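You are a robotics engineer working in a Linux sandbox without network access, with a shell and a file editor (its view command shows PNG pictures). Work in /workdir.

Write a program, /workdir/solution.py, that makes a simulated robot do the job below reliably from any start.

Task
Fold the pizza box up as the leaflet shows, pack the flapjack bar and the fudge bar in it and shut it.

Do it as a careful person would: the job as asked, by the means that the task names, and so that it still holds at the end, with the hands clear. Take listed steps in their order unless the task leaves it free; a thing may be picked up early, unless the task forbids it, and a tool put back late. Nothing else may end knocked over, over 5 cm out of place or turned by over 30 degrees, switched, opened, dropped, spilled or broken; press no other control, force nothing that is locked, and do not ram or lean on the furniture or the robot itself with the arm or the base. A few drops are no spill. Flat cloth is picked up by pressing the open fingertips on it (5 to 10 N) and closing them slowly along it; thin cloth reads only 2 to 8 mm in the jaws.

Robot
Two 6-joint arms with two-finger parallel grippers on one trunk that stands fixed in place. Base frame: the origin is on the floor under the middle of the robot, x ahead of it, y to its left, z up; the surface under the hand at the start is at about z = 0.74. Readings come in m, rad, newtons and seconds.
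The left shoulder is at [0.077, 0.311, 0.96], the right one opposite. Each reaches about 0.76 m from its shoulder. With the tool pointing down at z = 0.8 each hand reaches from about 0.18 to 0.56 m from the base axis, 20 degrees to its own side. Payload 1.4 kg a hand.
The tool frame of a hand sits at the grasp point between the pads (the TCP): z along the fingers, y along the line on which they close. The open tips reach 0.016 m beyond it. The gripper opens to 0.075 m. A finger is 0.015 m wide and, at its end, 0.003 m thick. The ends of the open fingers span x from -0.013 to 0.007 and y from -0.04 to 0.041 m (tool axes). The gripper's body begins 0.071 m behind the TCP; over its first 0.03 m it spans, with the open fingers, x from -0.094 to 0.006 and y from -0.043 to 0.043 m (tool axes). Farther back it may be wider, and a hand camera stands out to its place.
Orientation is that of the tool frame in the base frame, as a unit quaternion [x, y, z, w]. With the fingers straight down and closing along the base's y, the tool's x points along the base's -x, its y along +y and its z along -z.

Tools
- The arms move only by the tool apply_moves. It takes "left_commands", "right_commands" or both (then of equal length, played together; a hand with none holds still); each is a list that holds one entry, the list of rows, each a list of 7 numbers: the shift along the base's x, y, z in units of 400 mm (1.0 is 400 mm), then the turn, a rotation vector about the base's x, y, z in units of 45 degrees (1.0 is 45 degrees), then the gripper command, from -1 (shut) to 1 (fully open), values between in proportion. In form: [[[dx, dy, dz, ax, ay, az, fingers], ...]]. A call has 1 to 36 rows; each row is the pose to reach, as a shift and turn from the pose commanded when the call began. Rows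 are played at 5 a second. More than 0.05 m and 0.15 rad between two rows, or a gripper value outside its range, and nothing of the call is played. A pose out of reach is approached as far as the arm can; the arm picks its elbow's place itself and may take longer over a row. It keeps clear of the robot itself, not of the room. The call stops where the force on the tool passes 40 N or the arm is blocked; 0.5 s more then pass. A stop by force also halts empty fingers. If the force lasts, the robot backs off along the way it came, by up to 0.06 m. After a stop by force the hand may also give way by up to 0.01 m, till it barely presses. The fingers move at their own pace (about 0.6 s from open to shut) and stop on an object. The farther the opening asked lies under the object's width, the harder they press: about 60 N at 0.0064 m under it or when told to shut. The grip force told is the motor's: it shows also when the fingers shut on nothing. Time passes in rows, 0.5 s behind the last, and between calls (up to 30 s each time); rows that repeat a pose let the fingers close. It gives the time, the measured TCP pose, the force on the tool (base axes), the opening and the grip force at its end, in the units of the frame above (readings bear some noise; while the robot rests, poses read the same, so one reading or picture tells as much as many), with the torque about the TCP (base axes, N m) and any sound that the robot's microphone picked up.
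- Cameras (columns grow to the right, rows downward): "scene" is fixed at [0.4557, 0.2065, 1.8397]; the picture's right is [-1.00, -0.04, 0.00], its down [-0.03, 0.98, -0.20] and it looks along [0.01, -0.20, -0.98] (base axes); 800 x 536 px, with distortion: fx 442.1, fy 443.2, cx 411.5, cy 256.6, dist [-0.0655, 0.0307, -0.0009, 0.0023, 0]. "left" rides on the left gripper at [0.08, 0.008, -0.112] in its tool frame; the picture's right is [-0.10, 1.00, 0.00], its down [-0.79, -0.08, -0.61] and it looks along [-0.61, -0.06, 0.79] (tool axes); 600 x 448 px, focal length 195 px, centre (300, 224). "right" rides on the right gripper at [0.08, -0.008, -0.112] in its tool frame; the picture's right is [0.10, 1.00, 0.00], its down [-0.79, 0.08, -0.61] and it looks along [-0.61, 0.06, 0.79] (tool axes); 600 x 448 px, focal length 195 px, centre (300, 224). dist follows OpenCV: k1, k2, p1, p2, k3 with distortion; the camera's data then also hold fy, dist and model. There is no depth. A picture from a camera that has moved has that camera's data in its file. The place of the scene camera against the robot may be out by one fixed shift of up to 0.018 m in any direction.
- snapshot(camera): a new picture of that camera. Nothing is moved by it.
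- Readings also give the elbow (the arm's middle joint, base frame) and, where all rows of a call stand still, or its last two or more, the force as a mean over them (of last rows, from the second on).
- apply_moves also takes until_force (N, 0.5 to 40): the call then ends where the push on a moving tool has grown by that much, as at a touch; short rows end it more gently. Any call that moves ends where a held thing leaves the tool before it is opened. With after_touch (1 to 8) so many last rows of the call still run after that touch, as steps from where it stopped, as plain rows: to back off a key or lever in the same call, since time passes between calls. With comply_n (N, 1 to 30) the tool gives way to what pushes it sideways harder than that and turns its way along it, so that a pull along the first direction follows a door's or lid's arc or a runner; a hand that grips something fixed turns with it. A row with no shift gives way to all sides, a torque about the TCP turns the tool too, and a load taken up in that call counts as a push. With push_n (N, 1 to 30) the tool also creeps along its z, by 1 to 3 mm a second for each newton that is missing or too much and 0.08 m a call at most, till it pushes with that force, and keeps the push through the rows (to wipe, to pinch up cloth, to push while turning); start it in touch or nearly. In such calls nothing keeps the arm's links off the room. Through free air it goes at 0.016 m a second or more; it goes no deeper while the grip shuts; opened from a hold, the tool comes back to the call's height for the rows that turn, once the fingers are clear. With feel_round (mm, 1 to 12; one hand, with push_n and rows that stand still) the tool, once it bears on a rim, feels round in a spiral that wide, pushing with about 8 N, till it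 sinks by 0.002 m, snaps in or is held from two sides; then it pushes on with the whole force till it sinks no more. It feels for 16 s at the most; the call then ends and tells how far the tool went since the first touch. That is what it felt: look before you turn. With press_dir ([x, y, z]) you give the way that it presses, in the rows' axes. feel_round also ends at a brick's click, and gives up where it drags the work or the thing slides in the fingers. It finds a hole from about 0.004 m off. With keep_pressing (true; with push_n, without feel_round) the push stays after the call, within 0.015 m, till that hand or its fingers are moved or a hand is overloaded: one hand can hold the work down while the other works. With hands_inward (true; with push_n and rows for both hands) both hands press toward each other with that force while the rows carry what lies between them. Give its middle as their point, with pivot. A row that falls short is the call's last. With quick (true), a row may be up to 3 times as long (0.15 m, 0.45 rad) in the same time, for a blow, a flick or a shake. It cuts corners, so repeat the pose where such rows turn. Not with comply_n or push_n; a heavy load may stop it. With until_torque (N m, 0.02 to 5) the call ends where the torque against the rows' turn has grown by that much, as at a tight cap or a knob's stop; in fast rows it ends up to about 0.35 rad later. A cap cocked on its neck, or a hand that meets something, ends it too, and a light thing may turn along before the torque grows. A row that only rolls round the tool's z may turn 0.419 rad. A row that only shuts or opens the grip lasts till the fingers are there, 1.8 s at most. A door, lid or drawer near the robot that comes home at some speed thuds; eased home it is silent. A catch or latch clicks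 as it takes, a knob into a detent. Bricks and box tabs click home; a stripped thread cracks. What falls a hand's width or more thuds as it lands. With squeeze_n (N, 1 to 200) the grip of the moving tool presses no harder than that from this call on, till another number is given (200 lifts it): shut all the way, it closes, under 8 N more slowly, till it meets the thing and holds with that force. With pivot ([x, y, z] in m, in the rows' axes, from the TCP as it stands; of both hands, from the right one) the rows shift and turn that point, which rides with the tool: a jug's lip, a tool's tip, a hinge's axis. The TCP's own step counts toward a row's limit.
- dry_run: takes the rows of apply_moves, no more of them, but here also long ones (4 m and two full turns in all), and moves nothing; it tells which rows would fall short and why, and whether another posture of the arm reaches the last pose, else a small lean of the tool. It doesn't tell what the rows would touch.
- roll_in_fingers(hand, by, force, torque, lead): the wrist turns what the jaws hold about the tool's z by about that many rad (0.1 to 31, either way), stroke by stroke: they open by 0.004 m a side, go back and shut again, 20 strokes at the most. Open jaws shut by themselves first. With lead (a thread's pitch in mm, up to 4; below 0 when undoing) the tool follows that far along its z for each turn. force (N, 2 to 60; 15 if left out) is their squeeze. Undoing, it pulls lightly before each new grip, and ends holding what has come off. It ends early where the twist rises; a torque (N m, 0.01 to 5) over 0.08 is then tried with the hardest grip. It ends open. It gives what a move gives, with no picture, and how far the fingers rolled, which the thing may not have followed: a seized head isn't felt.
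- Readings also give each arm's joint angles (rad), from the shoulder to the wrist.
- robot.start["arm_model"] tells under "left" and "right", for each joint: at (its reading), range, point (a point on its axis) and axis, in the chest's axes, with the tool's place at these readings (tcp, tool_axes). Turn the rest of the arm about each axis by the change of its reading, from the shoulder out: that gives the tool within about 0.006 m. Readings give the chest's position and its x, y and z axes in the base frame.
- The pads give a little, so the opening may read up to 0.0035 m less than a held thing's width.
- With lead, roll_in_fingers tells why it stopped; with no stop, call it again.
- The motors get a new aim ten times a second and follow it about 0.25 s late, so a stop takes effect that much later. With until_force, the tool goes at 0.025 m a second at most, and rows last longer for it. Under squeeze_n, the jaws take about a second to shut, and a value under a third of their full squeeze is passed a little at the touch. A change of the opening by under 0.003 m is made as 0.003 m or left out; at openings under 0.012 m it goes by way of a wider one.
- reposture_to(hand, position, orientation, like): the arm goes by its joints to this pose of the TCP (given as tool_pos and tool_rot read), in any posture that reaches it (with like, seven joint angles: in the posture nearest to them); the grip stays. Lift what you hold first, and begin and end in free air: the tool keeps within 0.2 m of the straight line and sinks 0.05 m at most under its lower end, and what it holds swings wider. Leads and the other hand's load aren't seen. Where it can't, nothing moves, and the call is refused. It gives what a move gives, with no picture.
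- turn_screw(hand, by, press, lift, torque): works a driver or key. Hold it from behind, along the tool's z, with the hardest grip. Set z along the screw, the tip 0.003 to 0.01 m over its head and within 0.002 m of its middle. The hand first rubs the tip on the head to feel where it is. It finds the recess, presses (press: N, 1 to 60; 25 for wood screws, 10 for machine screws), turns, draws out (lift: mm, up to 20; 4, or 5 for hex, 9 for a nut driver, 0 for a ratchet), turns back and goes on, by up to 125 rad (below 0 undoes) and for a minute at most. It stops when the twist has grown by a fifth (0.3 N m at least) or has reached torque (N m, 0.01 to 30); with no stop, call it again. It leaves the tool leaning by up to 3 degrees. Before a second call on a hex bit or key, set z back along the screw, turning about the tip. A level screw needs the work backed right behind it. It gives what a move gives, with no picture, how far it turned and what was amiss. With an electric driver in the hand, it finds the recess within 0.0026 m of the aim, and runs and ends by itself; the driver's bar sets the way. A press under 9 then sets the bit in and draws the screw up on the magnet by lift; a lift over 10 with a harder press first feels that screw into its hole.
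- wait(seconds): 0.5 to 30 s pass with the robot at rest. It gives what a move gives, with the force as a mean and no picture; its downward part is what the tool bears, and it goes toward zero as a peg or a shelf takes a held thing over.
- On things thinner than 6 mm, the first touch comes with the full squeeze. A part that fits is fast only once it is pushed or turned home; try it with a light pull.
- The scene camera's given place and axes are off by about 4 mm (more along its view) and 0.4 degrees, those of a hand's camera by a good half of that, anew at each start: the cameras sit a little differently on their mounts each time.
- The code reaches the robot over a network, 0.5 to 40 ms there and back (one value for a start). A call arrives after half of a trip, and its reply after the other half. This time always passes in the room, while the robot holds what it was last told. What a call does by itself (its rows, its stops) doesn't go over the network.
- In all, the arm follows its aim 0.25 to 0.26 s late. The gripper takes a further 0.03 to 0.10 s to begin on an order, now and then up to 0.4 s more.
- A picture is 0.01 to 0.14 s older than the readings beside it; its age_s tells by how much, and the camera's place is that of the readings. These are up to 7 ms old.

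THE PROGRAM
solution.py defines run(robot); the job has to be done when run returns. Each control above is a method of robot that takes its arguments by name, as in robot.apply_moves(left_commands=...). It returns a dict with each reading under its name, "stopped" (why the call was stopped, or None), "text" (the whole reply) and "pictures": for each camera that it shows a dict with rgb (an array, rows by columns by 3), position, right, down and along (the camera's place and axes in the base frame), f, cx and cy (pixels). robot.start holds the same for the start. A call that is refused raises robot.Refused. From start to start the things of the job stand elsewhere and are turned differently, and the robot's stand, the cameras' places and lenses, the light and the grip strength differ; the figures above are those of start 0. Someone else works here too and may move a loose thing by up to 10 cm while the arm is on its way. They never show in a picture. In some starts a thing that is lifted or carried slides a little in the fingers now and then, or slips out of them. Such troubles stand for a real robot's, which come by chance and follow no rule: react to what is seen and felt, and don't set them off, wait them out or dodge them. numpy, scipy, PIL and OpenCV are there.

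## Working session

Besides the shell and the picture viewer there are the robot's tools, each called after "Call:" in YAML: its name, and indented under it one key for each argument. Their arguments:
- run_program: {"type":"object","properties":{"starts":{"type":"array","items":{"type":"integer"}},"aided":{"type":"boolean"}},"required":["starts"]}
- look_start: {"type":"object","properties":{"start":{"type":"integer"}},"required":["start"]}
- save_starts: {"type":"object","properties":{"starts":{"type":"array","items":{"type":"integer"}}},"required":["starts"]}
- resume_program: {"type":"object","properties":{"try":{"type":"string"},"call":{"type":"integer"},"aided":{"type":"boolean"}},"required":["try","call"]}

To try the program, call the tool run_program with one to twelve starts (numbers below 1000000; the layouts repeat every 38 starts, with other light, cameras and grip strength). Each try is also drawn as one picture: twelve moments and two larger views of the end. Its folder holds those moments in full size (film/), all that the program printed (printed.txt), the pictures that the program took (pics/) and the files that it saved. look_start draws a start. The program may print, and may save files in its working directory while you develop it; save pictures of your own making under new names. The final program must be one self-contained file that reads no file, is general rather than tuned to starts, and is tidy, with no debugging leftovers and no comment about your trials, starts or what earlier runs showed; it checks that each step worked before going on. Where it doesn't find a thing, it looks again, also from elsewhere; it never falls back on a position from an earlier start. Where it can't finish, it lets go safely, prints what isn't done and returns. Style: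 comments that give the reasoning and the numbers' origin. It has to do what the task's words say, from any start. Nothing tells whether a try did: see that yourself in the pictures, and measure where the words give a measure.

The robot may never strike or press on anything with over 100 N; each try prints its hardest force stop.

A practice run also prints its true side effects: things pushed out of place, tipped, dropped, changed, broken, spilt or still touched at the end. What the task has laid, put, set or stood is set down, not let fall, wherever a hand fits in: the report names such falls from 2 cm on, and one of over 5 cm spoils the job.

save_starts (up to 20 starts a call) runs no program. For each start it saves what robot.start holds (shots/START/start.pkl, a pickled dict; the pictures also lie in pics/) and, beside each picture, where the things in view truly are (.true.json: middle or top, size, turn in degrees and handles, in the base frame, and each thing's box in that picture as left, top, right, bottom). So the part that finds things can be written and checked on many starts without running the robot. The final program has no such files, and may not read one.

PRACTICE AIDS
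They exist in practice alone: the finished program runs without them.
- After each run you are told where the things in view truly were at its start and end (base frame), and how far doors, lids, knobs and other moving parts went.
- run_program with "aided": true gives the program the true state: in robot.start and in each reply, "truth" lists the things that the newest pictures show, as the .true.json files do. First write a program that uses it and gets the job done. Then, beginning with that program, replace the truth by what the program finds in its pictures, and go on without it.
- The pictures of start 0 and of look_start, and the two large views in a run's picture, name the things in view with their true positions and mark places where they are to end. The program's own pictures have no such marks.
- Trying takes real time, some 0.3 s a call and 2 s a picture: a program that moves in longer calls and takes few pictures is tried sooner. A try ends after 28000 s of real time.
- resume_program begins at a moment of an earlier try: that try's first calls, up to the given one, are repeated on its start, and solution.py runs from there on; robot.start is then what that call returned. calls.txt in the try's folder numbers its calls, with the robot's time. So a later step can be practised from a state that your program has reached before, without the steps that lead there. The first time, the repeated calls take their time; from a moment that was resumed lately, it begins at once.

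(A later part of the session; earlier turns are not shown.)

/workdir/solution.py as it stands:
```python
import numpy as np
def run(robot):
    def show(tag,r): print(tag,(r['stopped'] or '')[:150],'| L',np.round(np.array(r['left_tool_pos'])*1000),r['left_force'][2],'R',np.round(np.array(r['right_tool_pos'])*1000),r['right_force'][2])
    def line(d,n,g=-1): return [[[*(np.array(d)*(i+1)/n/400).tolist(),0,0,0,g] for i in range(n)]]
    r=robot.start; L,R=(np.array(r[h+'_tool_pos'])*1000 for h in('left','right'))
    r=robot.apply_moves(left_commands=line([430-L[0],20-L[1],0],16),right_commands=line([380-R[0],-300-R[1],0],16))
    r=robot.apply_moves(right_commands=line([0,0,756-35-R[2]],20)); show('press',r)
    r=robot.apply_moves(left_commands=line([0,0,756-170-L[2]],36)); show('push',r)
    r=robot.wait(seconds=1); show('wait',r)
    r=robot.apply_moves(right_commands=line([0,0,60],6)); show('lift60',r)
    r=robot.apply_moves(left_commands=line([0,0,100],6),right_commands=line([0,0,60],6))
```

```bash
cd /workdir && ls dev src && cat dev/mk.sh && sh dev/mk.sh && wc -l solution.py && diff -r dev/src_106 src
```

```text
dev:
bench.py
bound.pkl
brief.sh
c1.pkl
c1.py
c2.py
c3.pkl
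c3.py
call.py
chain.py
ck.py
dbg.py
dry.py
e.py
ed.py
edges.pkl
final.py
fit.py
geo.py
last.sh
layouts.pkl
leaf.py
lib.py
m1.log
m2.log
map0.log
map0.pkl
map1.log
map1.pkl
maps.py
mk.sh
model.py
mont.py
notes1.txt
notes2.txt
off.py
p1.py
pairs.pkl
pairs2.pkl
pairs3.pkl
sh.sh
show.sh
solution_072.py
solution_103.py
solution_107.py
src_069
src_072
src_081
src_093
src_096
src_098
src_100
src_102
src_106
src_old
step.sh
sum.sh
t1.py
t10.py
t11.py
t12.py
t13.py
t14.py
t15.py
t16.py
t17.py
t18.py
t19.py
t2.py
t20.py
t21.py
t22.py
t23.py
t24.py
t25.py
t26.py
t27.py
t28.py
t29.py
t3.py
t30.py
t31.py
t31b.py
t32.py
t33.py
t34.py
t35.py
t4.py
t40.py
t41.py
t42.py
t43.py
t44.py
t45.py
t46.py
t47.py
t48.py
t5.py
t50.py
t51.py
t52.py
t53.py
t54.py
t55.py
t56.py
t57.py
t58.py
t6.py
t60.py
t61.py
t62.py
t63.py
t64.py
t65.py
t66.py
t67.py
t68.py
t7.py
t70.py
t71.py
t72.py
t73.py
t8.py
t9.py
tidy.py
tile.py
tmpl.py
top.py
true.py
undef.py

src:
a_base.py
b_box.py
c_see.py
c_tour.py
d_est.py
d_room.py
e_move.py
e_watch.py
f_fold.py
g_place.py
h_lid.py
i_bars.py
j_job.py
cd /workdir; cat src/[a-y]_*.py dev/dbg.py dev/e.py > solution.py; python3 -c "import ast;ast.parse(open('solution.py').read())"
1906 solution.py
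diff -r dev/src_106/c_tour.py src/c_tour.py
97c97,98
<     """The table's near edge as (heading of its inward normal, distance from the origin): table beyond, floor before."""
---
>     """The table's near edge as (heading of its inward normal, distance from the origin): table beyond, floor before.
>     From low down, the wall past that edge shows in the table's colour; where any camera sees the floor, there is no table."""
98a100
>     table = table * (1 - floor)
diff -r dev/src_106/d_est.py src/d_est.py
80c80
<     def recheck(s,vw):
---
>     def recheck(s,vw,flaps):
84c84
<         for name in(*EARS,*WINGS,'flap'):
---
>         for name in flaps:
diff -r dev/src_106/e_move.py src/e_move.py
92,94c92,93
<                 for h in rows: s.cmd[h]=s.read(h); s.halt(h)
<                 at=re.search(r'row (\d+)',s.last['stopped'])
<                 if not(again and at and ('limit' in s.last['stopped'] or carry_on and 'left the tool' in s.last['stopped'])): return False
---
>                 why=s.last['stopped']; at=re.search(r'row (\d+)',why); s.recover(*rows)
>                 if not(again and at and ('limit' in why or carry_on and 'left the tool' in why)): return False
109a109,116
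>     def recover(s,*moving):
>         """A stop sets the commands of both hands to where they are. A hand that was moving or is overloaded stays there; one that was only holding takes up its push again."""
>         if not s.last['stopped']: return
>         for h in HANDS:
>             s.cmd[h]=s.read(h)
>             if h in moving or h+' hand' in s.last['stopped']: s.halt(h)
>         for h in HANDS:
>             if s.aim[h].f.any(): s.play({h:[s.aim[h]]*2})
111c118
<     def wait(s,seconds): s.last=s.robot.wait(seconds=seconds); s.note()
---
>     def wait(s,seconds): s.last=s.robot.wait(seconds=seconds); s.note(); s.recover()
118c125
<         s.cmd[h]=(p,R); s.lost.discard(h); s.note()
---
>         s.cmd[h]=(p,R); s.lost.discard(h); s.note(); s.recover(h)
diff -r dev/src_106/e_watch.py src/e_watch.py
26c26
<     if seen: b.est.recheck(vw)
---
>     if seen: b.est.recheck(vw,(*EARS,*WINGS,'flap') if b.locked else EARS)
diff -r dev/src_106/f_fold.py src/f_fold.py
150c150
<     if b.holding.get(g)==how: return
---
>     if b.holding.get(g)==how and b.aim[g].f.any(): return
```

```bash
cd /workdir && cat src/e_move.py src/e_watch.py src/j_job.py
```

```text
FRICTION=np.radians([0.27,0.8,0.5,0.4,0.47,0.45])
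STIFF=np.array([80,80,80,40,10,10.])
OTHER={'left':'right','right':'left'}
DICE=np.random.default_rng(0)
class Stuck(Exception):
    """A step can't go on as planned."""
class Lost(Stuck):
    """The box isn't where or as it was believed to be."""
class Pt:
    """A way point: tool point `at` is at p; R tool axes; w opening; f force the tool is to put on things; grip: opening asked for"""
    def __init__(s,p,R,w,at=TIP,f=(0,0,0),grip=None):
        s.R=R; s.w=w; s.at=np.array(at,float); s.f=np.array(f,float); s.tcp=np.array(p,float)-R@s.at; s.grip=w if grip is None else grip
    def point(s,at=None): return s.tcp+s.R@(s.at if at is None else at)
    def but(s,shift=(0,0,0),w=None,f=None,grip=None):
        return Pt(s.point()+shift,s.R,s.w if w is None else w,s.at,s.f if f is None else f,grip if grip is not None or w is not None else s.grip)
def between(a,b,step,spin=6.):
    pa,pb=a.point(b.at),b.point(); d=rotvec(b.R@a.R.T)
    n=max(1,int(np.ceil(max(np.linalg.norm(pb-pa)/step,np.linalg.norm(b.tcp-a.tcp)/36,np.degrees(np.linalg.norm(d))/spin,np.linalg.norm(b.f-a.f)/6,abs(b.w-a.w)/max(step*1.5,6))-1e-6)))
    return [Pt(pa+(pb-pa)*t,turn(d*t)@a.R,a.w+(b.w-a.w)*t,b.at,a.f+(b.f-a.f)*t,a.grip+(b.grip-a.grip)*t) for t in np.arange(1,n+1)/n]
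def pose_of(h,q,w): return Pt(*forward(h,q)[:2],w,np.zeros(3))
def rest_pose(h,swing=20): return Pt(shoulder(h)+heading(swing*SIDE[h])*215+Z*15,pointing(swing*SIDE[h]),OPEN)
def pressing(h,q,pt):
    """How far the joints' aims must lie beyond q, so that the soft arm puts the way point's force on things."""
    p,R,pts,ax=forward(h,q); return np.cross(ax,p+R@pt.at-pts)@pt.f/1000/STIFF
def stretch(q): return (UPPER+FORE)*np.cos((q[2]-FORE_BEND)/2)
def ease(q):
    """Room left in the joints, in mm of the same worth as clearance. The wrist sags by some degrees, and the arm gives way when more than 502 mm are asked for between shoulder and wrist."""
    return float(min(150*min((np.minimum(q-Q_LOW,Q_HIGH-q)-[0.05,0.05,0,0.1,0.15,0.1]).min(),2.45-q[2]),2*(502-stretch(q))))
MOST_LAG=0.17
SHORT=r'(left|right) hand out of reach[^:]*: row (\d+).*?short by ([\d.]+) m and ([\d.]+) rad'
class Body:
    def __init__(s,robot):
        s.robot=robot; s.last=robot.start; s.est=Belief(robot.start); s.room=None
        s.cmd={h:s.read(h) for h in HANDS}; s.aim={h:s.here(h) for h in HANDS}
        s.lead={h:np.zeros(6) for h in HANDS}; s.bias={h:np.zeros(6) for h in HANDS}; s.fric={h:FRICTION.copy() for h in HANDS}
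        s.q={h:inverse(h,*s.read(h)) for h in HANDS}; s.lost=set(); s.holding={}; s.cargo={}; s.clicks=s.overloads=0
        s.casts=dict.fromkeys(('scene',*HANDS),0); s.tries=Counter(); s.setbacks=Counter(); s.cleared=set(); s.packed={}; s.locked=s.back_folded=False; s.doubts=s.outcomes=(); s.checked=False; s.err=s.eye=None
    def read(s,h): return np.array(s.last[h+'_tool_pos'])*1000,Rotation.from_quat(s.last[h+'_tool_rot']).as_matrix()
    def width(s,h): return s.last[h+'_width']*1000
    def here(s,h):
        p,R=s.est.true(h,*s.read(h)); return Pt(p,R,min(s.width(h),OPEN),np.zeros(3))
    def balls(s,h,pt=None):
        pt=pt or s.aim[h]; return arm_balls(h,inverse(h,pt.tcp,pt.R),pt.w)
    def bulk(s,h,*pts):
        """An arm as an obstacle to the other one. The robot's own check goes by the poses that are asked for, so these count too."""
        postures=[]
        for pt in pts or [s.aim[h]]: motor=s.est.joints(h,pt.tcp,pt.R,1); postures+=[s.balls(h,pt),arm_balls(h,motor+pressing(h,motor,pt),pt.w)]
        return obstacle(*postures)
    def spare(s,h,pt,card,touch=None,other=None,bar=None):
        q=inverse(h,pt.tcp,pt.R)
        if ease(q)<-40 or q[2]<STRAIGHT+1e-6: return min(ease(q),-28)-np.linalg.norm(forward(h,q)[0]-pt.tcp)
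        motor=s.est.joints(h,pt.tcp,pt.R,1)
        if ease(motor)<-15: return ease(motor)
        lag=pressing(h,motor,pt) if pt.f.any() else np.zeros(6)
        return min(ease(motor),500*(MOST_LAG-abs(lag[1])),s.clearance(arm_balls(h,q,pt.w),arm_balls(h,motor+lag,pt.w),card,touch,other,bar))
    def clearance(s,true,asked,card,touch=None,other=None,bar=None):
        room=min(s.room.spare(true,card,touch,bar),(beyond(asked,CHEST[None])[:,0]-RADII).min()-4)
        return room if other is None else min(room,apart(true,other)-6,apart(asked,other)-10)
    def path(s,h,pts,step=30.,spin=6.):
        out=[s.aim[h]]
        for p in pts: out+=between(out[-1],p,step,spin)
        return out[1:]
    def row(s,h,pt):
        q=s.est.joints(h,pt.tcp,pt.R); s.lead[h]=np.clip(s.lead[h]+(q-s.q[h])/0.003,-1,1); s.q[h]=q
        lag=pressing(h,q,pt); lag/=max(abs(lag[1])/(MOST_LAG-0.008),1)
        p,R,_,_=forward(h,np.clip(q+lag+s.fric[h]*s.lead[h]+s.bias[h],Q_LOW+0.02,Q_HIGH-0.02))
        return p,R,pt
    def play(s,paths,free=False,again=0,carry_on=False,**kw):
        rows={h:[s.row(h,p) for p in v] for h,v in paths.items()}; n=max(len(v) for v in rows.values())
        rows={h:v+v[-1:]*(n-len(v)) for h,v in rows.items()}
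        i=shortfalls=0
        while i<n:
            out=[]; index=[]; prev={h:s.cmd[h] for h in rows}
            while i<n:
                d={h:(rows[h][i][0]-prev[h][0],rotvec(rows[h][i][1]@prev[h][1].T)) for h in rows}
                k=int(max(max(np.linalg.norm(a)/48,np.linalg.norm(b)/0.144) for a,b in d.values()))+1
                if out and (len(out)+k>36 or any(np.trace(rows[h][i][1]@s.cmd[h][1].T)<-0.7 for h in rows)): break
                for t in np.arange(1,k+1)/k: out.append({h:(prev[h][0]+d[h][0]*t,turn(d[h][1]*t)@prev[h][1],rows[h][i][2]) for h in rows})
                prev={h:rows[h][i][:2] for h in rows}; index+=[i]*k; i+=1
            args={h+'_commands':[[[*((r[h][0]-s.cmd[h][0])/400).tolist(),*(rotvec(r[h][1]@s.cmd[h][1].T)/(np.pi/4)).tolist(),float(np.clip(2*r[h][2].grip/OPEN-1,-1,1))] for r in out]] for h in rows}
            was={h:s.read(h) for h in rows}
            s.last=s.robot.apply_moves(**args,**kw); s.note()
            short={h:(int(k),1000*float(far),float(turned)) for h,k,far,turned in re.findall(SHORT,s.last['text'])}
            end=min([len(out)]+[k for k,_,_ in short.values()])
            for h in rows:
                before=out[end-2][h] if end>1 else s.cmd[h]; s.cmd[h]=out[end-1][h][:2]; s.aim[h]=out[end-1][h][2]; p,R=s.read(h)
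                s.est.moved(h,np.linalg.norm(p-was[h][0])/120+np.linalg.norm(rotvec(R@was[h][1].T))/0.7+0.03)
                if h in short:
                    s.lost.add(h); (p,R),(_,far,turned)=s.cmd[h],short[h]
                    s.cmd[h]=(p+unit(before[0]-p)*far,turn(unit(rotvec(before[1]@R.T))*turned)@R)
            if s.last['stopped']:
                why=s.last['stopped']; at=re.search(r'row (\d+)',why); s.recover(*rows)
                if not(again and at and ('limit' in why or carry_on and 'left the tool' in why)): return False
                again-=1; i=index[min(int(at.group(1)),len(index))-1]
            elif short:
                shortfalls+=1; i=index[end-1]+1
                if shortfalls>10 or max(far for _,far,_ in short.values())>(25 if i==n else 50):
                    for h in rows: s.halt(h)
                    raise Stuck('an arm cannot follow its way')
        if free:
            for h in rows:
                if h in s.lost or np.linalg.norm(s.read(h)[0]-forward(h,s.q[h])[0])>25: s.resync(h); continue
                e=np.clip(s.q[h]-inverse(h,*s.read(h)),-0.02,0.02); e[1:4]*=ramp(s.q[h][2],0.6,1.0)
                s.bias[h]+=0.25*e; felt=s.fric[h]+0.2*e*s.lead[h]; s.fric[h]=np.clip(felt,0.4*FRICTION,2*FRICTION)
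        return True
    def halt(s,h):
        """Take the pose where the hand has stopped as its aim."""
        grip=s.aim[h].grip; s.aim[h]=s.here(h); s.aim[h].grip=grip; s.q[h]=inverse(h,*s.read(h)); s.lead[h]*=0
    def recover(s,*moving):
        """A stop sets the commands of both hands to where they are. A hand that was moving or is overloaded stays there; one that was only holding takes up its push again."""
        if not s.last['stopped']: return
        for h in HANDS:
            s.cmd[h]=s.read(h)
            if h in moving or h+' hand' in s.last['stopped']: s.halt(h)
        for h in HANDS:
            if s.aim[h].f.any(): s.play({h:[s.aim[h]]*2})
    def note(s): s.clicks+=s.last['text'].count('click'); s.overloads+='limit' in(s.last['stopped'] or'')
    def wait(s,seconds): s.last=s.robot.wait(seconds=seconds); s.note(); s.recover()
    def go(s,h,*pts,step=30.,spin=6.,**kw): return s.play({h:s.path(h,pts,step,spin)},**kw)
    def resync(s,h):
        """After a stop the robot's commanded pose is unknown; a move by the joints sets it anew."""
        p,R,_=s.row(h,s.aim[h])
        try: s.last=s.robot.reposture_to(hand=h,position=(p/1000).tolist(),orientation=Rotation.from_matrix(R).as_quat().tolist(),like=list(s.last[h+'_joint angles']))
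        except s.robot.Refused: return
        s.cmd[h]=(p,R); s.lost.discard(h); s.note(); s.recover(h)
    def berth(s,h,q,w,card,other):
        """The clearance of an arm on its way, and of what it carries."""
        p,R,_,_=forward(h,q); room=s.clearance(arm_balls(h,q,w),arm_balls(h,s.est.joints(h,p,R,1),w),card,None,other)
        if h not in s.cargo: return room
        P=p+s.cargo[h]@R.T; return min(room,card.gaps(P).min()-18,beyond(P,s.room.solids()).min()-18,P[:,2].min()-TABLE-22,s.room.on_table(P).min()+8)
    def route(s,h,goal,start=None):
        """Poses that lead by the joints to the goal, and how much they lack of 14 mm clearance. It tries the direct way, ways over higher poses, then random detours."""
        start=start or s.aim[h]; card=Card(s.est.box()); other=s.bulk(OTHER[h]); a,z,home=(inverse(h,p.tcp,p.R) for p in(start,goal,rest_pose(h)))
        def raised(q,by): return q+np.array([0,-0.3,0.05,0.05,0,0])*by
        def tucked(q): return np.r_[q[0],home[1:5],q[5]]
        vias=[[],[raised((a+z)/2,0.5)]]+[[raised(a,k),raised(z,k)] for k in(0.35,0.8,1.4)]+[[raised(a,k),tucked(a),tucked(z),raised(z,k)] for k in(0,0.4,0.9)]+[[raised(a,k),home,raised(z,k)] for k in(0,0.4,0.9)]
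        vias+=[[z+(a-z)*DICE.uniform()+DICE.normal(size=6)*[0.1,0.25,0.3,0.3,0.15,0.2]] for _ in range(80)]
        best=(-np.inf,None); ends=[s.berth(h,q,p.w,card,other) for q,p in((a,start),(z,goal))]
        for via in vias:
            qs=[a]
            for q in via+[z]:
                n=int(max(abs(q-qs[-1])/[0.07,0.07,0.09,0.12,0.12,0.135]))+1; qs+=list(np.linspace(qs[-1],q,n+1)[1:])
            k=np.arange(len(qs)); ws=start.w+(goal.w-start.w)*np.minimum(k/min(k[-1],5),1)
            need=np.minimum(14,np.minimum(ends[0]-2+3*k,ends[1]-2+3*k[::-1]))
            lack=np.inf
            for q,w,m in zip(qs,ws,need):
                lack=min(lack,s.berth(h,q,w,card,other)-m,300*joint_margin(q))
                if lack<best[0]: break
            if lack>best[0]: best=(lack,[pose_of(h,q,w) for q,w in zip(qs[1:-1],ws[1:-1])]+[goal])
            if lack>=0 or via is vias[10] and best[0]>-6: break
        return best
    def at_rest(s,h): return np.linalg.norm(s.aim[h].tcp-rest_pose(h).tcp)<5
    def travel(s,h,goal):
        if h in s.lost and s.here(h).point(TIP)[2]>TABLE+25: s.halt(h); s.resync(h)
        lack,pts=s.route(h,goal)
        if lack<-14 and not s.at_rest(OTHER[h]) and not s.aim[OTHER[h]].f.any():
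            s.play({OTHER[h]:s.route(OTHER[h],rest_pose(OTHER[h]))[1]}); lack,pts=s.route(h,goal)
        if lack<-14: raise Stuck('no clear way for the %s arm'%h)
        return s.play({h:pts},free=True,squeeze_n=200)
    def look(s,name):
        r=s.robot.snapshot(camera=name); tell(r)
        pic=r['pictures'][name]; s.casts[name]+=cast_votes(pic['rgb'])
        vw=s.est.view(name,{**pic,'rgb':balanced(pic['rgb'],s.casts[name])},None if name=='scene' else s.read(name)); vw.room=s.room
        for h in HANDS: vw.hide(s.balls(h,s.here(h)),RADII*np.where(DEPTH>200,0.85,1))
        for h,P in s.cargo.items(): vw.hide(s.here(h).tcp+P@s.here(h).R.T,np.full(len(P),13))
        return vw
def search(score,*ranges,draws=150):
    """The best arguments for score(): random draws from the ranges (lists are choices), then smaller and smaller steps from the best."""
    def draw(): return [r[DICE.integers(len(r))] if isinstance(r,list) else DICE.uniform(*r) for r in ranges]
    def vary(near,size): return [x if isinstance(r,list) else float(np.clip(x+DICE.normal()*size*(r[1]-r[0]),*r)) for x,r in zip(near,ranges)]
    found=sorted(((score(*x),x) for x in(draw() for _ in range(draws))),key=lambda f:-f[0])[:3]
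    for k in range(draws):
        i=k%3 if k<draws//2 else int(np.argmax([f[0] for f in found])); x=vary(found[i][1],0.15*(1-k/draws)+0.015); v=score(*x)
        if v>found[i][0]: found[i]=(v,x)
    return max(found,key=lambda f:f[0])
# ---------------------------------------------------------------- keeping track of the box
CAMERA,GAZES=np.array([80.,0,-112]),np.array([unit(v) for v in([-0.2,0,0.98],[-0.33,0.4,0.87],[-0.33,-0.4,0.87])])
WIDE=(30,20,12,8,5,4,3)
def place_of(st): return np.array([*st.c[:2],azimuth(st.R[:,0])])
def placed(st,place): return State([*place[:2],TABLE],rot(Z,place[2]),st.ang)
def way(a,b):
    """The change of place and heading from a to b."""
    return np.array([b[0]-a[0],b[1]-a[1],wrap(b[2]-a[2])])
def leaning(h,p,tilt,side,roll):
    """Tool axes at p: fingers tilted away from the shoulder, tilted sideways, and rolled."""
    az=azimuth(p-shoulder(h)); return rot(heading(az),side)@pointing(az,tilt,roll)
def observe(b,camera,steady=True,options=({},)):
    """Take a picture and bring the belief up to date. Each option gives the ranges that some creases may now have; the one that fits best is taken.
    With `steady`, a box that has moved ends the step, whose plan no longer holds."""
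    before=b.est.box(); vw=b.look(camera); b.eye=vw.p; prior=b.est; prior.loosen(creases=0.7); found=[]
    for wide in(False,True):
        for ranges in(*options,*(d for d in b.doubts if d not in options)):
            est=copy.deepcopy(prior)
            for name,(low,high) in ranges.items(): est.expect(name,(low+high)/2,(high-low)/4.5+1)
            if wide: est.loosen(place=15,yaw=5,creases=5)
            seen=est.see(vw,WIDE,tries=8) if wide else est.see(vw)
            found.append((vw.score if seen else -1e6*(1+(seen is False))-len(found),seen,est))
            if seen and vw.share>0.88 and vw.miss<0.07*vw.count: break
        _,seen,b.est=max(found,key=lambda f:f[0])
        if seen is not False: break
    if seen: b.est.recheck(vw,(*EARS,*WINGS,'flap') if b.locked else EARS)
    record(b,vw,seen); st=b.est.box()
    if seen is False: raise Lost('the box is not as expected')
    if steady and np.linalg.norm(way(place_of(before),place_of(st))*[1,1,3])>25: raise Stuck('the box has moved')
    if steady and max(abs(st.ang[n]-before.ang[n]) for n in HINGES)>25: raise Stuck('a crease has given way')
    return st
def go_to_view(b,h,target,rolls=(-100,100),eyes=(),near=None):
    """Bring the hand's camera to where the target shows above the fingers, away from the places in `eyes`, or near a given one."""
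    card=Card(b.est.box()); other=b.bulk(OTHER[h])
    def pose(dx,dy,z,*lean):
        p=np.array([target[0]+dx,target[1]+dy,TABLE+z]); return Pt(p,leaning(h,p,*lean),OPEN)
    def score(*x):
        pt=pose(*x); eye=pt.point(CAMERA); sight=(target-eye)@pt.R; off=np.degrees(np.arccos(min((GAZES[:1 if near is None else 3]@unit(sight)).max(),1)))
        novel=min([np.linalg.norm(eye-e) for e in eyes]+[150]) if near is None else -2*np.linalg.norm(eye-near)
        return min(b.spare(h,pt,card,None,other),22)-0.25*max(off-8,0)-0.5*max(off-16,0)*(near is not None)-0.04*abs(np.linalg.norm(sight)-220)-0.05*np.hypot(*x[3:5])+0.08*novel
    b.travel(h,pose(*search(score,(-200,200),(-200,200),(70,190),(-15,45),(-25,25),rolls)[1]))
def panel_middle(st,name):
    R,t=st.frames()[name]; return t+R[:,:2]@POLY[NAMES.index(name)].mean(0)
def review(b,h):
    """See which of the outcomes (options as for observe) a step has had; look from elsewhere while a crease is unclear."""
    options=b.outcomes or({},); b.est.loosen(place=6,yaw=2,creases=1.5); eyes=[]; st=observe(b,h,False,options); b.outcomes=()
    for _ in range(4):
        unsure=[n for n in options[0] if b.est.doubt(n)>(4 if len(eyes)<2 else 7) and n!='top']
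        if not unsure: break
        eyes.append(b.eye); go_to_view(b,h,panel_middle(st,max(unsure,key=b.est.doubt)),eyes=eyes); st=observe(b,h,False)
    return st
def take_stock(b):
    """See what has come of a step that was broken off."""
    target=panel_middle(b.est.box(),next(iter(b.outcomes[0]),'base')); h='left' if target[1]>0 else 'right'
    b.travel(OTHER[h],rest_pose(OTHER[h])); go_to_view(b,h,target); b.est.loosen(place=10,yaw=4); review(b,h)
def scene_views(b):
    """Pictures of the scene camera, with the arms swung further aside each time, as they may hide what is looked for."""
    for swing in(20,65,-10):
        for h in HANDS:
            pt=rest_pose(h,swing)
            if np.linalg.norm(b.aim[h].tcp-pt.tcp)>5: b.go(h,pt,free=True)
        yield b.look('scene')
def calibrate(b,hands=HANDS):
    """Two pictures of the box with the wrist rolled either way tell a hand's errors from its camera's."""
    views=[]
    for h in hands:
        for rolls in((-75,-30),(30,75)):
            st=b.est.box(); go_to_view(b,h,st.c+st.R[:,0]*(50 if h=='left' else -60),rolls); views.append(b.look(h)); b.est.see(views[-1],WIDE,tries=10); record(b,views[-1],None)
        b.travel(h,rest_pose(h))
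    return views
def survey(b):
    """Find the blank, the bars, the leaflet and the table's edge."""
    finders={'blank':(0.6,lambda vw:find_box(vw,b.est.box(),np.arange(0,360,8))),'leaflet':(0.9,find_leaflet),**{n:(0.5,lambda vw,n=n:find_bar(vw,n)) for n in BARS}}
    found={n:(-np.inf,) for n in finders}; views=[]; b.est.locate((400,-130,0),30)
    for vw in scene_views(b):
        views.append(vw)
        for n,(enough,find) in finders.items():
            if found[n][0]<enough: found[n]=max(found[n],find(vw))
        if all(found[n][0]>=finders[n][0] for n in finders): break
    log('survey',len(views),*('%s %.2f %s'%(n[:4],v[0],I(v[1:])) for n,v in found.items()))
    views+=[b.look(h) for h in HANDS]
    if found['blank'][0]<0.15: found['blank']=max(map(finders['blank'][1],views[-2:]))
    if found['blank'][0]<0.15: raise Stuck('the blank was not found')
    b.est.locate(found['blank'][1:],8)
    b.room=Room(find_edge(views)[1:],found['leaflet'][1:],{n:found[n][1:] for n in BARS if found[n][0]>0.25})
    b.est.see(views[-3]); record(b,views[-3],None); views=views[:-2]+calibrate(b); b.room.edge=find_edge(views)[1:]; log('edge',I(b.room.edge))
    for n in list(b.room.bars): b.room.bars[n]=max(find_bar(b.est.view('scene',vw.pic,None),n) for vw in views if vw.name=='scene')[1:]
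def refind(b):
    """With the arms out of the way, find the box wherever it has got to, then see it from near."""
    st=b.est.box(); best=(-np.inf,)
    for vw in scene_views(b):
        for ranges in(*(b.outcomes or[{}]),*b.doubts):
            guess=st.copy(); guess.ang.update({n:np.mean(r) for n,r in ranges.items()})
            best=max(best,(*find_box(vw,guess,place_of(st)[2]+np.arange(-48,49,8)),ranges),key=lambda f:f[0])
        if best[0]>0.5: break
    log('refind %.2f'%best[0],I(best[1:4]),best[4])
    for n,free in zip(HINGES,b.est.free):
        low,high=best[4].get(n,(st.ang[n]-7,st.ang[n]+7))
        if free and abs(low+high)>6: b.est.expect(n,(low+high)/2,(high-low)/4.5+1)
    if best[0]>0.1: b.est.locate(best[1:4],8)
    calibrate(b,['right'])
# ---------------------------------------------------------------- the job
# plan(body, state, draws) gives (worth, ...); do(body, plan) carries it out; a plan worth less than `good` asks for a better place; `unease` ranks the places.
Step=namedtuple('Step','name plan do good unease')
def deed(name,do,*what): return Step(name,lambda b,st,draws:(0,),lambda b,plan:do(b,*what),0,None)
def pinching(verb,name,least,most,good,unease):
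    return Step(verb+name,lambda b,st,draws:plan_pinch(b,st,name,draws),lambda b,plan:fold_flap(b,name,plan,least,most),good,unease)
def scooping(verb,name,unease,goal,force,seconds):
    return Step(verb+name,lambda b,st,draws:plan_scoop(b,st,name,goal,draws),lambda b,plan:scoop(b,name,plan,goal,force,seconds),6,unease)
def sweeping(verb,name,unease,goal,seconds):
    return Step(verb+name,lambda b,st,draws:plan_ear(b,st,name,goal,draws),lambda b,plan:fold_ear(b,name,plan,goal,seconds),5,unease)
def lifting(name,lift,good,unease): return Step(name,lambda b,st,draws:plan_raise(b,st,lift,draws),lambda b,plan:raise_lid(b,plan,lift),good,unease)
def lacks(b,verb,name,aim,least):
    """Whether a crease is short of its angle. The aim is eased by 2 degrees with each go, down to what will just do."""
    return b.est.box().ang[name]<max(aim-2*b.tries[verb+name],least)
def tray_step(b,st):
    """Pictures 2 to 5 of the leaflet: side walls, ears, front wall, inner wall."""
    a=st.ang
    if not handles(st):
        for n in sorted(b.room.bars,key=lambda n:-b.room.bars[n][1]):
            if n not in b.cleared and b.tries['clear away the '+n]<4: return deed('clear away the '+n,clear_bar,n)
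        return pinching('pinch ',max(SIDES,key=lambda n:plan_pinch(b,st,n)[0]+a[n]-3*b.tries['pinch '+n]),66,145,0,FOR_TRAY)
    straight=[n for n in SIDES if max(a['fear'+n[-1]],a['bear'+n[-1]])<30]
    for n in straight:
        if lacks(b,'pinch ',n,66,55): return pinching('pinch ',n,66,145,6,FOR_TRAY)
    for n in straight:
        if lacks(b,'crease ',n,83,76): return scooping('crease ',n,FOR_TRAY,147,24,4)
    for n in EARS:
        if lacks(b,'turn ',n,*((84,74) if n[0]=='b' else (76,70))): return sweeping('turn ',n,FOR_TRAY,*((160,4) if n[0]=='b' else (142,2)))
    if a['front']+bend(st,'inner')<21: return pinching('lift ','inner',21,70,3,FOR_TRAY)
    for n in SIDES:
        if not wedged(st) and lacks(b,'true ',n,84,79): return scooping('true ',n,FOR_TRAY,102,0,1)
    return Step('roll the front',plan_roll,roll_over,6,FOR_TRAY)
def lid_step(b,st):
    """Pictures 6 and 7 of the leaflet: the back wall, then the lid's wings and its flap."""
    if b.tries['lay the lid back']<(4 if lid_height(st)>16 else b.back_folded): return Step('lay the lid back',plan_lay,lay_lid,3,FOR_BACK)
    for n in EARS[:2]:
        if lacks(b,'true ',n,88,82): return sweeping('true ',n,FOR_TRAY,166,4)
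    if not b.back_folded and b.tries['lift the flap']+b.tries['fold the back']<5:
        if lacks(b,'lift the ','flap',16,10): return Step('lift the flap',plan_handle,lambda b,plan:fold_flap(b,'flap',plan,16,50),3,FOR_BACK)
        return lifting('fold the back',BY_FLAP,0,FOR_BACK)
    for n in WINGS:
        if lacks(b,'pinch ',n,66,55): return pinching('pinch ',n,66,145,6,FOR_WINGS)
    for n in WINGS:
        if lacks(b,'crease ',n,89,83): return scooping('crease ',n,FOR_WINGS,158,0,5)
    if lacks(b,'pinch ','flap',48,40): return pinching('pinch ','flap',48,102,6,FOR_LID)
    return lifting('raise the lid',BY_WING,4,FOR_LID)
def next_step(b):
    """The first thing that is still to be done."""
    st=b.est.box()
    if not b.locked: return tray_step(b,st)
    if not b.tries['raise the lid'] or lid_angle(st)<11: return lid_step(b,st)
    for n in BARS:
        if n not in b.room.bars and n not in b.packed: return deed('find the '+n,seek_bar,n)
        if n not in b.packed: return deed('pack the '+n,pack_bar,n)
    if lid_angle(st)<178 or st.ang['flap']<80: return Step('shut the lid',plan_shut,shut_lid,6,FOR_LID)
    if not b.checked: return deed('check the lid',check_lid)
def find_room(b,step,now):
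    """Slide the box to where the step's plan is worth more than `now`. False if there is no such place, or if that has been tried often enough."""
    b.tries['shift for '+step.name]+=1; place=find_place(b,b.est.box(),step,now) if b.tries['shift for '+step.name]<=4 else None
    if place is not None: shift_box(b,place)
    return place is not None
def take_step(b,step):
    """Plan the step and do it. The box is moved first if that gives the hands more room, if it has crept up to the leaflet, or if the step has twice been broken off here."""
    st=b.est.box(); plan=step.plan(b,st,100); shifts=b.tries['shift for '+step.name]
    if -40<plan[0]<step.good: plan=max(plan,step.plan(b,st,220),key=lambda f:f[0])
    barred=step.unease and (b.setbacks[step.name]>=2 or shifts<2 and to_leaflet(b,st)<5)
    if barred or plan[0]<step.good and shifts<2:
        log(step.name,'only %.0f'%plan[0],'leaflet %.0f'%to_leaflet(b,st)); b.setbacks[step.name]=0
        if find_room(b,step,min(plan[0],step.good)-7 if barred else plan[0]): return
    b.tries[step.name]+=1; told(b,step,plan)
    if plan[0]<-14: raise Stuck('there is no room for it')
    b.setbacks[step.name]+=1; step.do(b,plan); b.setbacks[step.name]=0
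def do_job(b):
    survey(b); lost=False; troubles=0
    while troubles<25:
        try:
            if lost: lost=False; refind(b)
            if b.outcomes: take_stock(b)
            step=next_step(b)
            if step is None or b.tries[step.name]>=8: break
            take_step(b,step)
        except(Stuck,b.robot.Refused) as why: log('STUCK',why); troubles+=1; lost=isinstance(why,Lost); come_clear(b)
    return next_step(b)
def stand_back(b):
    come_clear(b)
    for h in HANDS:
        with suppress(Stuck):
            if b.room: b.play({h:b.route(h,rest_pose(h))[1]},squeeze_n=200)
def run(robot):
    b=Body(robot); work(b)
def work(b):
    try:
        step=do_job(b); astray=', '.join(n for n in EARS+WINGS if b.est.box().ang[n]<50)
        news=f'Not done: "{step.name}" and the steps after it.' if step else f'The box is shut, but this is not folded in: {astray}.' if astray else 'The box is folded, packed and shut.'
    except(Stuck,b.robot.Refused,np.linalg.LinAlgError) as why: news=f'The job is not done: {why}.'
    stand_back(b); print(news)
    if b.tries['raise the lid'] and not b.back_folded: print('Out of order: the back wall went up only after the wings had been folded.')
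```

Call:
run_program:
  starts: [116,117,118,119,120,122,123,124,125,126,127,128]
  aided: true

```text
start 116: the program ran to its end; ended at 1409 s after 583 calls; force stops 0; side effects: none; picture: runs/111_start116/film.png
truly, at the start (base frame, m): pizza box middle [0.393, -0.017, 0.741], turned 131.0 degrees; flapjack bar middle [0.594, 0.215, 0.748], turned -124.0 degrees; pizza box inside top [0.392, -0.018, 0.743], turned 131.0 degrees; fudge bar middle [0.683, 0.07, 0.748], turned 73.0 degrees; pizza box back wall middle [0.304, -0.095, 0.741], turned to -0.0 degrees (shut 90.0, open 0.0); pizza box left back ear middle [0.379, -0.179, 0.741], turned to 0.0 degrees (shut 90.0, open 0.0); pizza box right back ear middle [0.23, -0.009, 0.741], turned to 0.0 degrees (shut 90.0, open 0.0); pizza box lid middle [0.219, -0.169, 0.741], turned to 0.0 degrees (shut 90.0, open 0.0); pizza box left side middle [0.467, -0.102, 0.741], turned to -0.0 degrees (shut 90.0, open 0.0); pizza box right side middle [0.318, 0.068, 0.741], turned to -0.0 degrees (shut 90.0, open 0.0); pizza box left lid wing middle [0.284, -0.249, 0.741], turned to 0.0 degrees (shut 90.0, open 0.0); pizza box right lid wing middle [0.149, -0.094, 0.741], turned to 0.0 degrees (shut 90.0, open 0.0); pizza box front wall middle [0.482, 0.061, 0.741], turned to -0.0 degrees (shut 90.0, open 0.0); pizza box lid flap middle [0.138, -0.241, 0.741], turned to 0.0 degrees (shut 90.0, open 0.0); pizza box left front ear middle [0.556, -0.024, 0.741], turned to -0.0 degrees (shut 90.0, open 0.0); pizza box right front ear middle [0.407, 0.146, 0.741], turned to -0.0 degrees (shut 90.0, open 0.0)
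truly, at the end (base frame, m): pizza box middle [0.456, 0.036, 0.741], turned 172.0 degrees; flapjack bar middle [0.449, 0.0, 0.751], turned 173.0 degrees; fudge bar middle [0.463, 0.068, 0.751], turned -7.0 degrees; pizza box wall top middle [0.468, 0.124, 0.795], turned to 79.8 degrees (shut 90.0, open 0.0); pizza box front wall middle [0.468, 0.127, 0.768], turned to 89.6 degrees (shut 90.0, open 0.0); pizza box inner wall middle [0.467, 0.12, 0.77], turned to 99.3 degrees (shut 90.0, open 0.0); pizza box lid flap middle [0.467, 0.116, 0.766], turned to 87.1 degrees (shut 90.0, open 0.0); leaflet middle [0.644, -0.385, 0.873], turned -147.0 degrees; pizza box right side middle [0.37, 0.048, 0.768], turned to 89.7 degrees (shut 90.0, open 0.0); pizza box right lid wing middle [0.374, 0.045, 0.77], turned to 90.2 degrees (shut 90.0, open 0.0); pizza box right back ear middle [0.387, -0.042, 0.768], turned to 92.8 degrees (shut 90.0, open 0.0); pizza box back wall middle [0.443, -0.055, 0.768], turned to 89.2 degrees (shut 90.0, open 0.0); pizza box lid middle [0.455, 0.031, 0.791], turned to 93.0 degrees (shut 90.0, open 0.0)
truly, parts that move: pizza box back wall turns from 90 (shut) to 0 (open) degrees: -0 at the start, -0.9 to 90.5 on the way, 89.2 at the end; pizza box left back ear turns from 90 (shut) to 0 (open) degrees: 0 at the start, -13.8 to 167.2 on the way, 89.6 at the end; pizza box right back ear turns from 90 (shut) to 0 (open) degrees: 0 at the start, -14 to 160.8 on the way, 92.8 at the end; pizza box lid turns from 90 (shut) to 0 (open) degrees: 0 at the start, -4.3 to 93 on the way, 93 at the end; pizza box left side turns from 90 (shut) to 0 (open) degrees: -0 at the start, -0 to 141.3 on the way, 89.5 at the end; pizza box right side turns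 from 90 (shut) to 0 (open) degrees: -0 at the start, -0 to 141.4 on the way, 89.7 at the end; pizza box left lid wing turns from 90 (shut) to 0 (open) degrees: 0 at the start, 0 to 147.4 on the way, 88.1 at the end; pizza box right lid wing turns from 90 (shut) to 0 (open) degrees: 0 at the start, 0 to 156.3 on the way, 90.2 at the end
The box is folded, packed and shut.

start 117: the program ran to its end; ended at 1398 s after 621 calls; force stops 8, the hardest at 45 N; side effects: none; picture: runs/111_start117/film.png
truly, at the start (base frame, m): pizza box middle [0.504, -0.237, 0.741], turned 149.0 degrees; flapjack bar middle [0.592, 0.11, 0.748], turned -95.0 degrees; pizza box inside top [0.503, -0.238, 0.743], turned 149.0 degrees; fudge bar middle [0.674, 0.019, 0.748], turned -139.0 degrees; pizza box right back ear middle [0.347, -0.28, 0.741], turned to 0.0 degrees (shut 90.0, open 0.0); pizza box right side middle [0.407, -0.179, 0.741], turned to 0.0 degrees (shut 90.0, open 0.0); pizza box right lid wing middle [0.296, -0.386, 0.741], turned to 0.0 degrees (shut 90.0, open 0.0); pizza box back wall middle [0.444, -0.338, 0.741], turned to -0.0 degrees (shut 90.0, open 0.0); pizza box right front ear middle [0.467, -0.078, 0.741], turned to -0.0 degrees (shut 90.0, open 0.0); pizza box lid middle [0.386, -0.436, 0.741], turned to 0.0 degrees (shut 90.0, open 0.0); pizza box front wall middle [0.564, -0.135, 0.741], turned to -0.0 degrees (shut 90.0, open 0.0); pizza box wall top middle [0.58, -0.109, 0.741], turned to -0.0 degrees (shut 90.0, open 0.0); pizza box left back ear middle [0.541, -0.395, 0.741], turned to 0.0 degrees (shut 90.0, open 0.0); pizza box left side middle [0.601, -0.294, 0.741], turned to 0.0 degrees (shut 90.0, open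 0.0); pizza box inner wall middle [0.595, -0.084, 0.741], turned to -0.0 degrees (shut 90.0, open 0.0); pizza box lid flap middle [0.331, -0.529, 0.741], turned to 0.0 degrees (shut 90.0, open 0.0)
truly, at the end (base frame, m): pizza box middle [0.452, -0.01, 0.741], turned 180.0 degrees; flapjack bar middle [0.482, -0.018, 0.751], turned -90.0 degrees; pizza box inside top [0.452, -0.012, 0.743], turned 180.0 degrees; fudge bar middle [0.417, -0.021, 0.751], turned 91.0 degrees; pizza box right back ear middle [0.394, -0.095, 0.768], turned to 95.4 degrees (shut 90.0, open 0.0); pizza box back wall middle [0.452, -0.102, 0.768], turned to 88.4 degrees (shut 90.0, open 0.0); pizza box wall top middle [0.453, 0.078, 0.795], turned to 78.5 degrees (shut 90.0, open 0.0); pizza box front wall middle [0.453, 0.082, 0.768], turned to 89.6 degrees (shut 90.0, open 0.0); pizza box inner wall middle [0.453, 0.075, 0.77], turned to 100.5 degrees (shut 90.0, open 0.0); pizza box lid flap middle [0.453, 0.07, 0.767], turned to 86.5 degrees (shut 90.0, open 0.0); pizza box right lid wing middle [0.37, -0.013, 0.771], turned to 90.4 degrees (shut 90.0, open 0.0); pizza box right side middle [0.366, -0.009, 0.768], turned to 89.7 degrees (shut 90.0, open 0.0)
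truly, parts that move: pizza box right back ear turns from 90 (shut) to 0 (open) degrees: 0 at the start, -11.6 to 172 on the way, 95.4 at the end; pizza box right side turns from 90 (shut) to 0 (open) degrees: 0 at the start, 0 to 140.2 on the way, 89.7 at the end; pizza box right lid wing turns from 90 (shut) to 0 (open) degrees: 0 at the start, 0 to 153.6 on the way, 90.4 at the end; pizza box back wall turns from 90 (shut) to 0 (open) degrees: -0 at the start, -0.8 to 90.7 on the way, 88.4 at the end; pizza box right front ear turns from 90 (shut) to 0 (open) degrees: -0 at the start, -11.6 to 150.2 on the way, 89.6 at the end; pizza box lid turns from 90 (shut) to 0 (open) degrees: 0 at the start, -13.9 to 93.5 on the way, 93.5 at the end; pizza box front wall turns from 90 (shut) to 0 (open) degrees: -0 at the start, -0.1 to 92.3 on the way, 89.6 at the end; pizza box wall top turns from 90 (shut) to 0 (open) degrees: -0 at the start, -0.4 to 80.4 on the way, 78.5 at the end
The box is folded, packed and shut.

start 118: the program ran to its end; ended at 1230 s after 524 calls; force stops 0; side effects: none; picture: runs/111_start118/film.png
truly, at the start (base frame, m): pizza box middle [0.464, -0.081, 0.741], turned 112.0 degrees; flapjack bar middle [0.65, 0.298, 0.748], turned -121.0 degrees; pizza box inside top [0.463, -0.082, 0.743], turned 112.0 degrees; fudge bar middle [0.669, 0.141, 0.748], turned -150.0 degrees; pizza box left lid wing middle [0.286, -0.265, 0.741], turned to 0.0 degrees (shut 90.0, open 0.0); pizza box left back ear middle [0.399, -0.23, 0.741], turned to 0.0 degrees (shut 90.0, open 0.0); pizza box lid flap middle [0.15, -0.21, 0.741], turned to 0.0 degrees (shut 90.0, open 0.0); pizza box lid middle [0.25, -0.169, 0.741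], turned to 0.0 degrees (shut 90.0, open 0.0); pizza box back wall middle [0.355, -0.126, 0.741], turned to -0.0 degrees (shut 90.0, open 0.0); leaflet middle [0.64, -0.335, 0.873], turned -138.0 degrees; pizza box left side middle [0.507, -0.186, 0.741], turned to 0.0 degrees (shut 90.0, open 0.0)
truly, at the end (base frame, m): pizza box middle [0.439, 0.033, 0.741], turned 179.0 degrees; flapjack bar middle [0.4, 0.017, 0.751], turned 89.0 degrees; pizza box inside top [0.439, 0.031, 0.743], turned 179.0 degrees; fudge bar middle [0.469, 0.015, 0.751], turned 86.0 degrees; pizza box wall top middle [0.44, 0.121, 0.795], turned to 79.8 degrees (shut 90.0, open 0.0); pizza box front wall middle [0.44, 0.125, 0.768], turned to 89.6 degrees (shut 90.0, open 0.0); pizza box inner wall middle [0.44, 0.117, 0.77], turned to 99.3 degrees (shut 90.0, open 0.0); pizza box lid flap middle [0.44, 0.113, 0.768], turned to 86.8 degrees (shut 90.0, open 0.0); pizza box right back ear middle [0.381, -0.052, 0.768], turned to 95.1 degrees (shut 90.0, open 0.0); leaflet middle [0.642, -0.336, 0.873], turned -137.0 degrees; pizza box back wall middle [0.438, -0.06, 0.768], turned to 88.4 degrees (shut 90.0, open 0.0); pizza box right side middle [0.353, 0.034, 0.768], turned to 89.7 degrees (shut 90.0, open 0.0); pizza box right lid wing middle [0.357, 0.03, 0.771], turned to 89.8 degrees (shut 90.0, open 0.0); pizza box lid middle [0.439, 0.026, 0.792], turned to 93.2 degrees (shut 90.0, open 0.0)
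truly, parts that move: pizza box left lid wing turns from 90 (shut) to 0 (open) degrees: 0 at the start, 0 to 157.7 on the way, 88.1 at the end; pizza box left back ear turns from 90 (shut) to 0 (open) degrees: 0 at the start, -13.3 to 172 on the way, 95.1 at the end; pizza box lid flap turns from 90 (shut) to 0 (open) degrees: 0 at the start, 0 to 137.9 on the way, 86.8 at the end; pizza box lid turns from 90 (shut) to 0 (open) degrees: 0 at the start, -5.7 to 93.2 on the way, 93.2 at the end; pizza box back wall turns from 90 (shut) to 0 (open) degrees: -0 at the start, -0.1 to 90.7 on the way, 88.4 at the end; pizza box left side turns from 90 (shut) to 0 (open) degrees: 0 at the start, 0 to 141.1 on the way, 89.8 at the end; pizza box right lid wing turns from 90 (shut) to 0 (open) degrees: 0 at the start, 0 to 154.6 on the way, 89.8 at the end; pizza box right back ear turns from 90 (shut) to 0 (open) degrees: 0 at the start, -24.1 to 164.6 on the way, 95.1 at the end
The box is folded, packed and shut.

start 119: the program ran to its end; ended at 1455 s after 608 calls; force stops 1, the hardest at 40 N; side effects: stall fudge was dropped, not set down; fudge bar was let fall 8 cm into its place; picture: runs/111_start119/film.png
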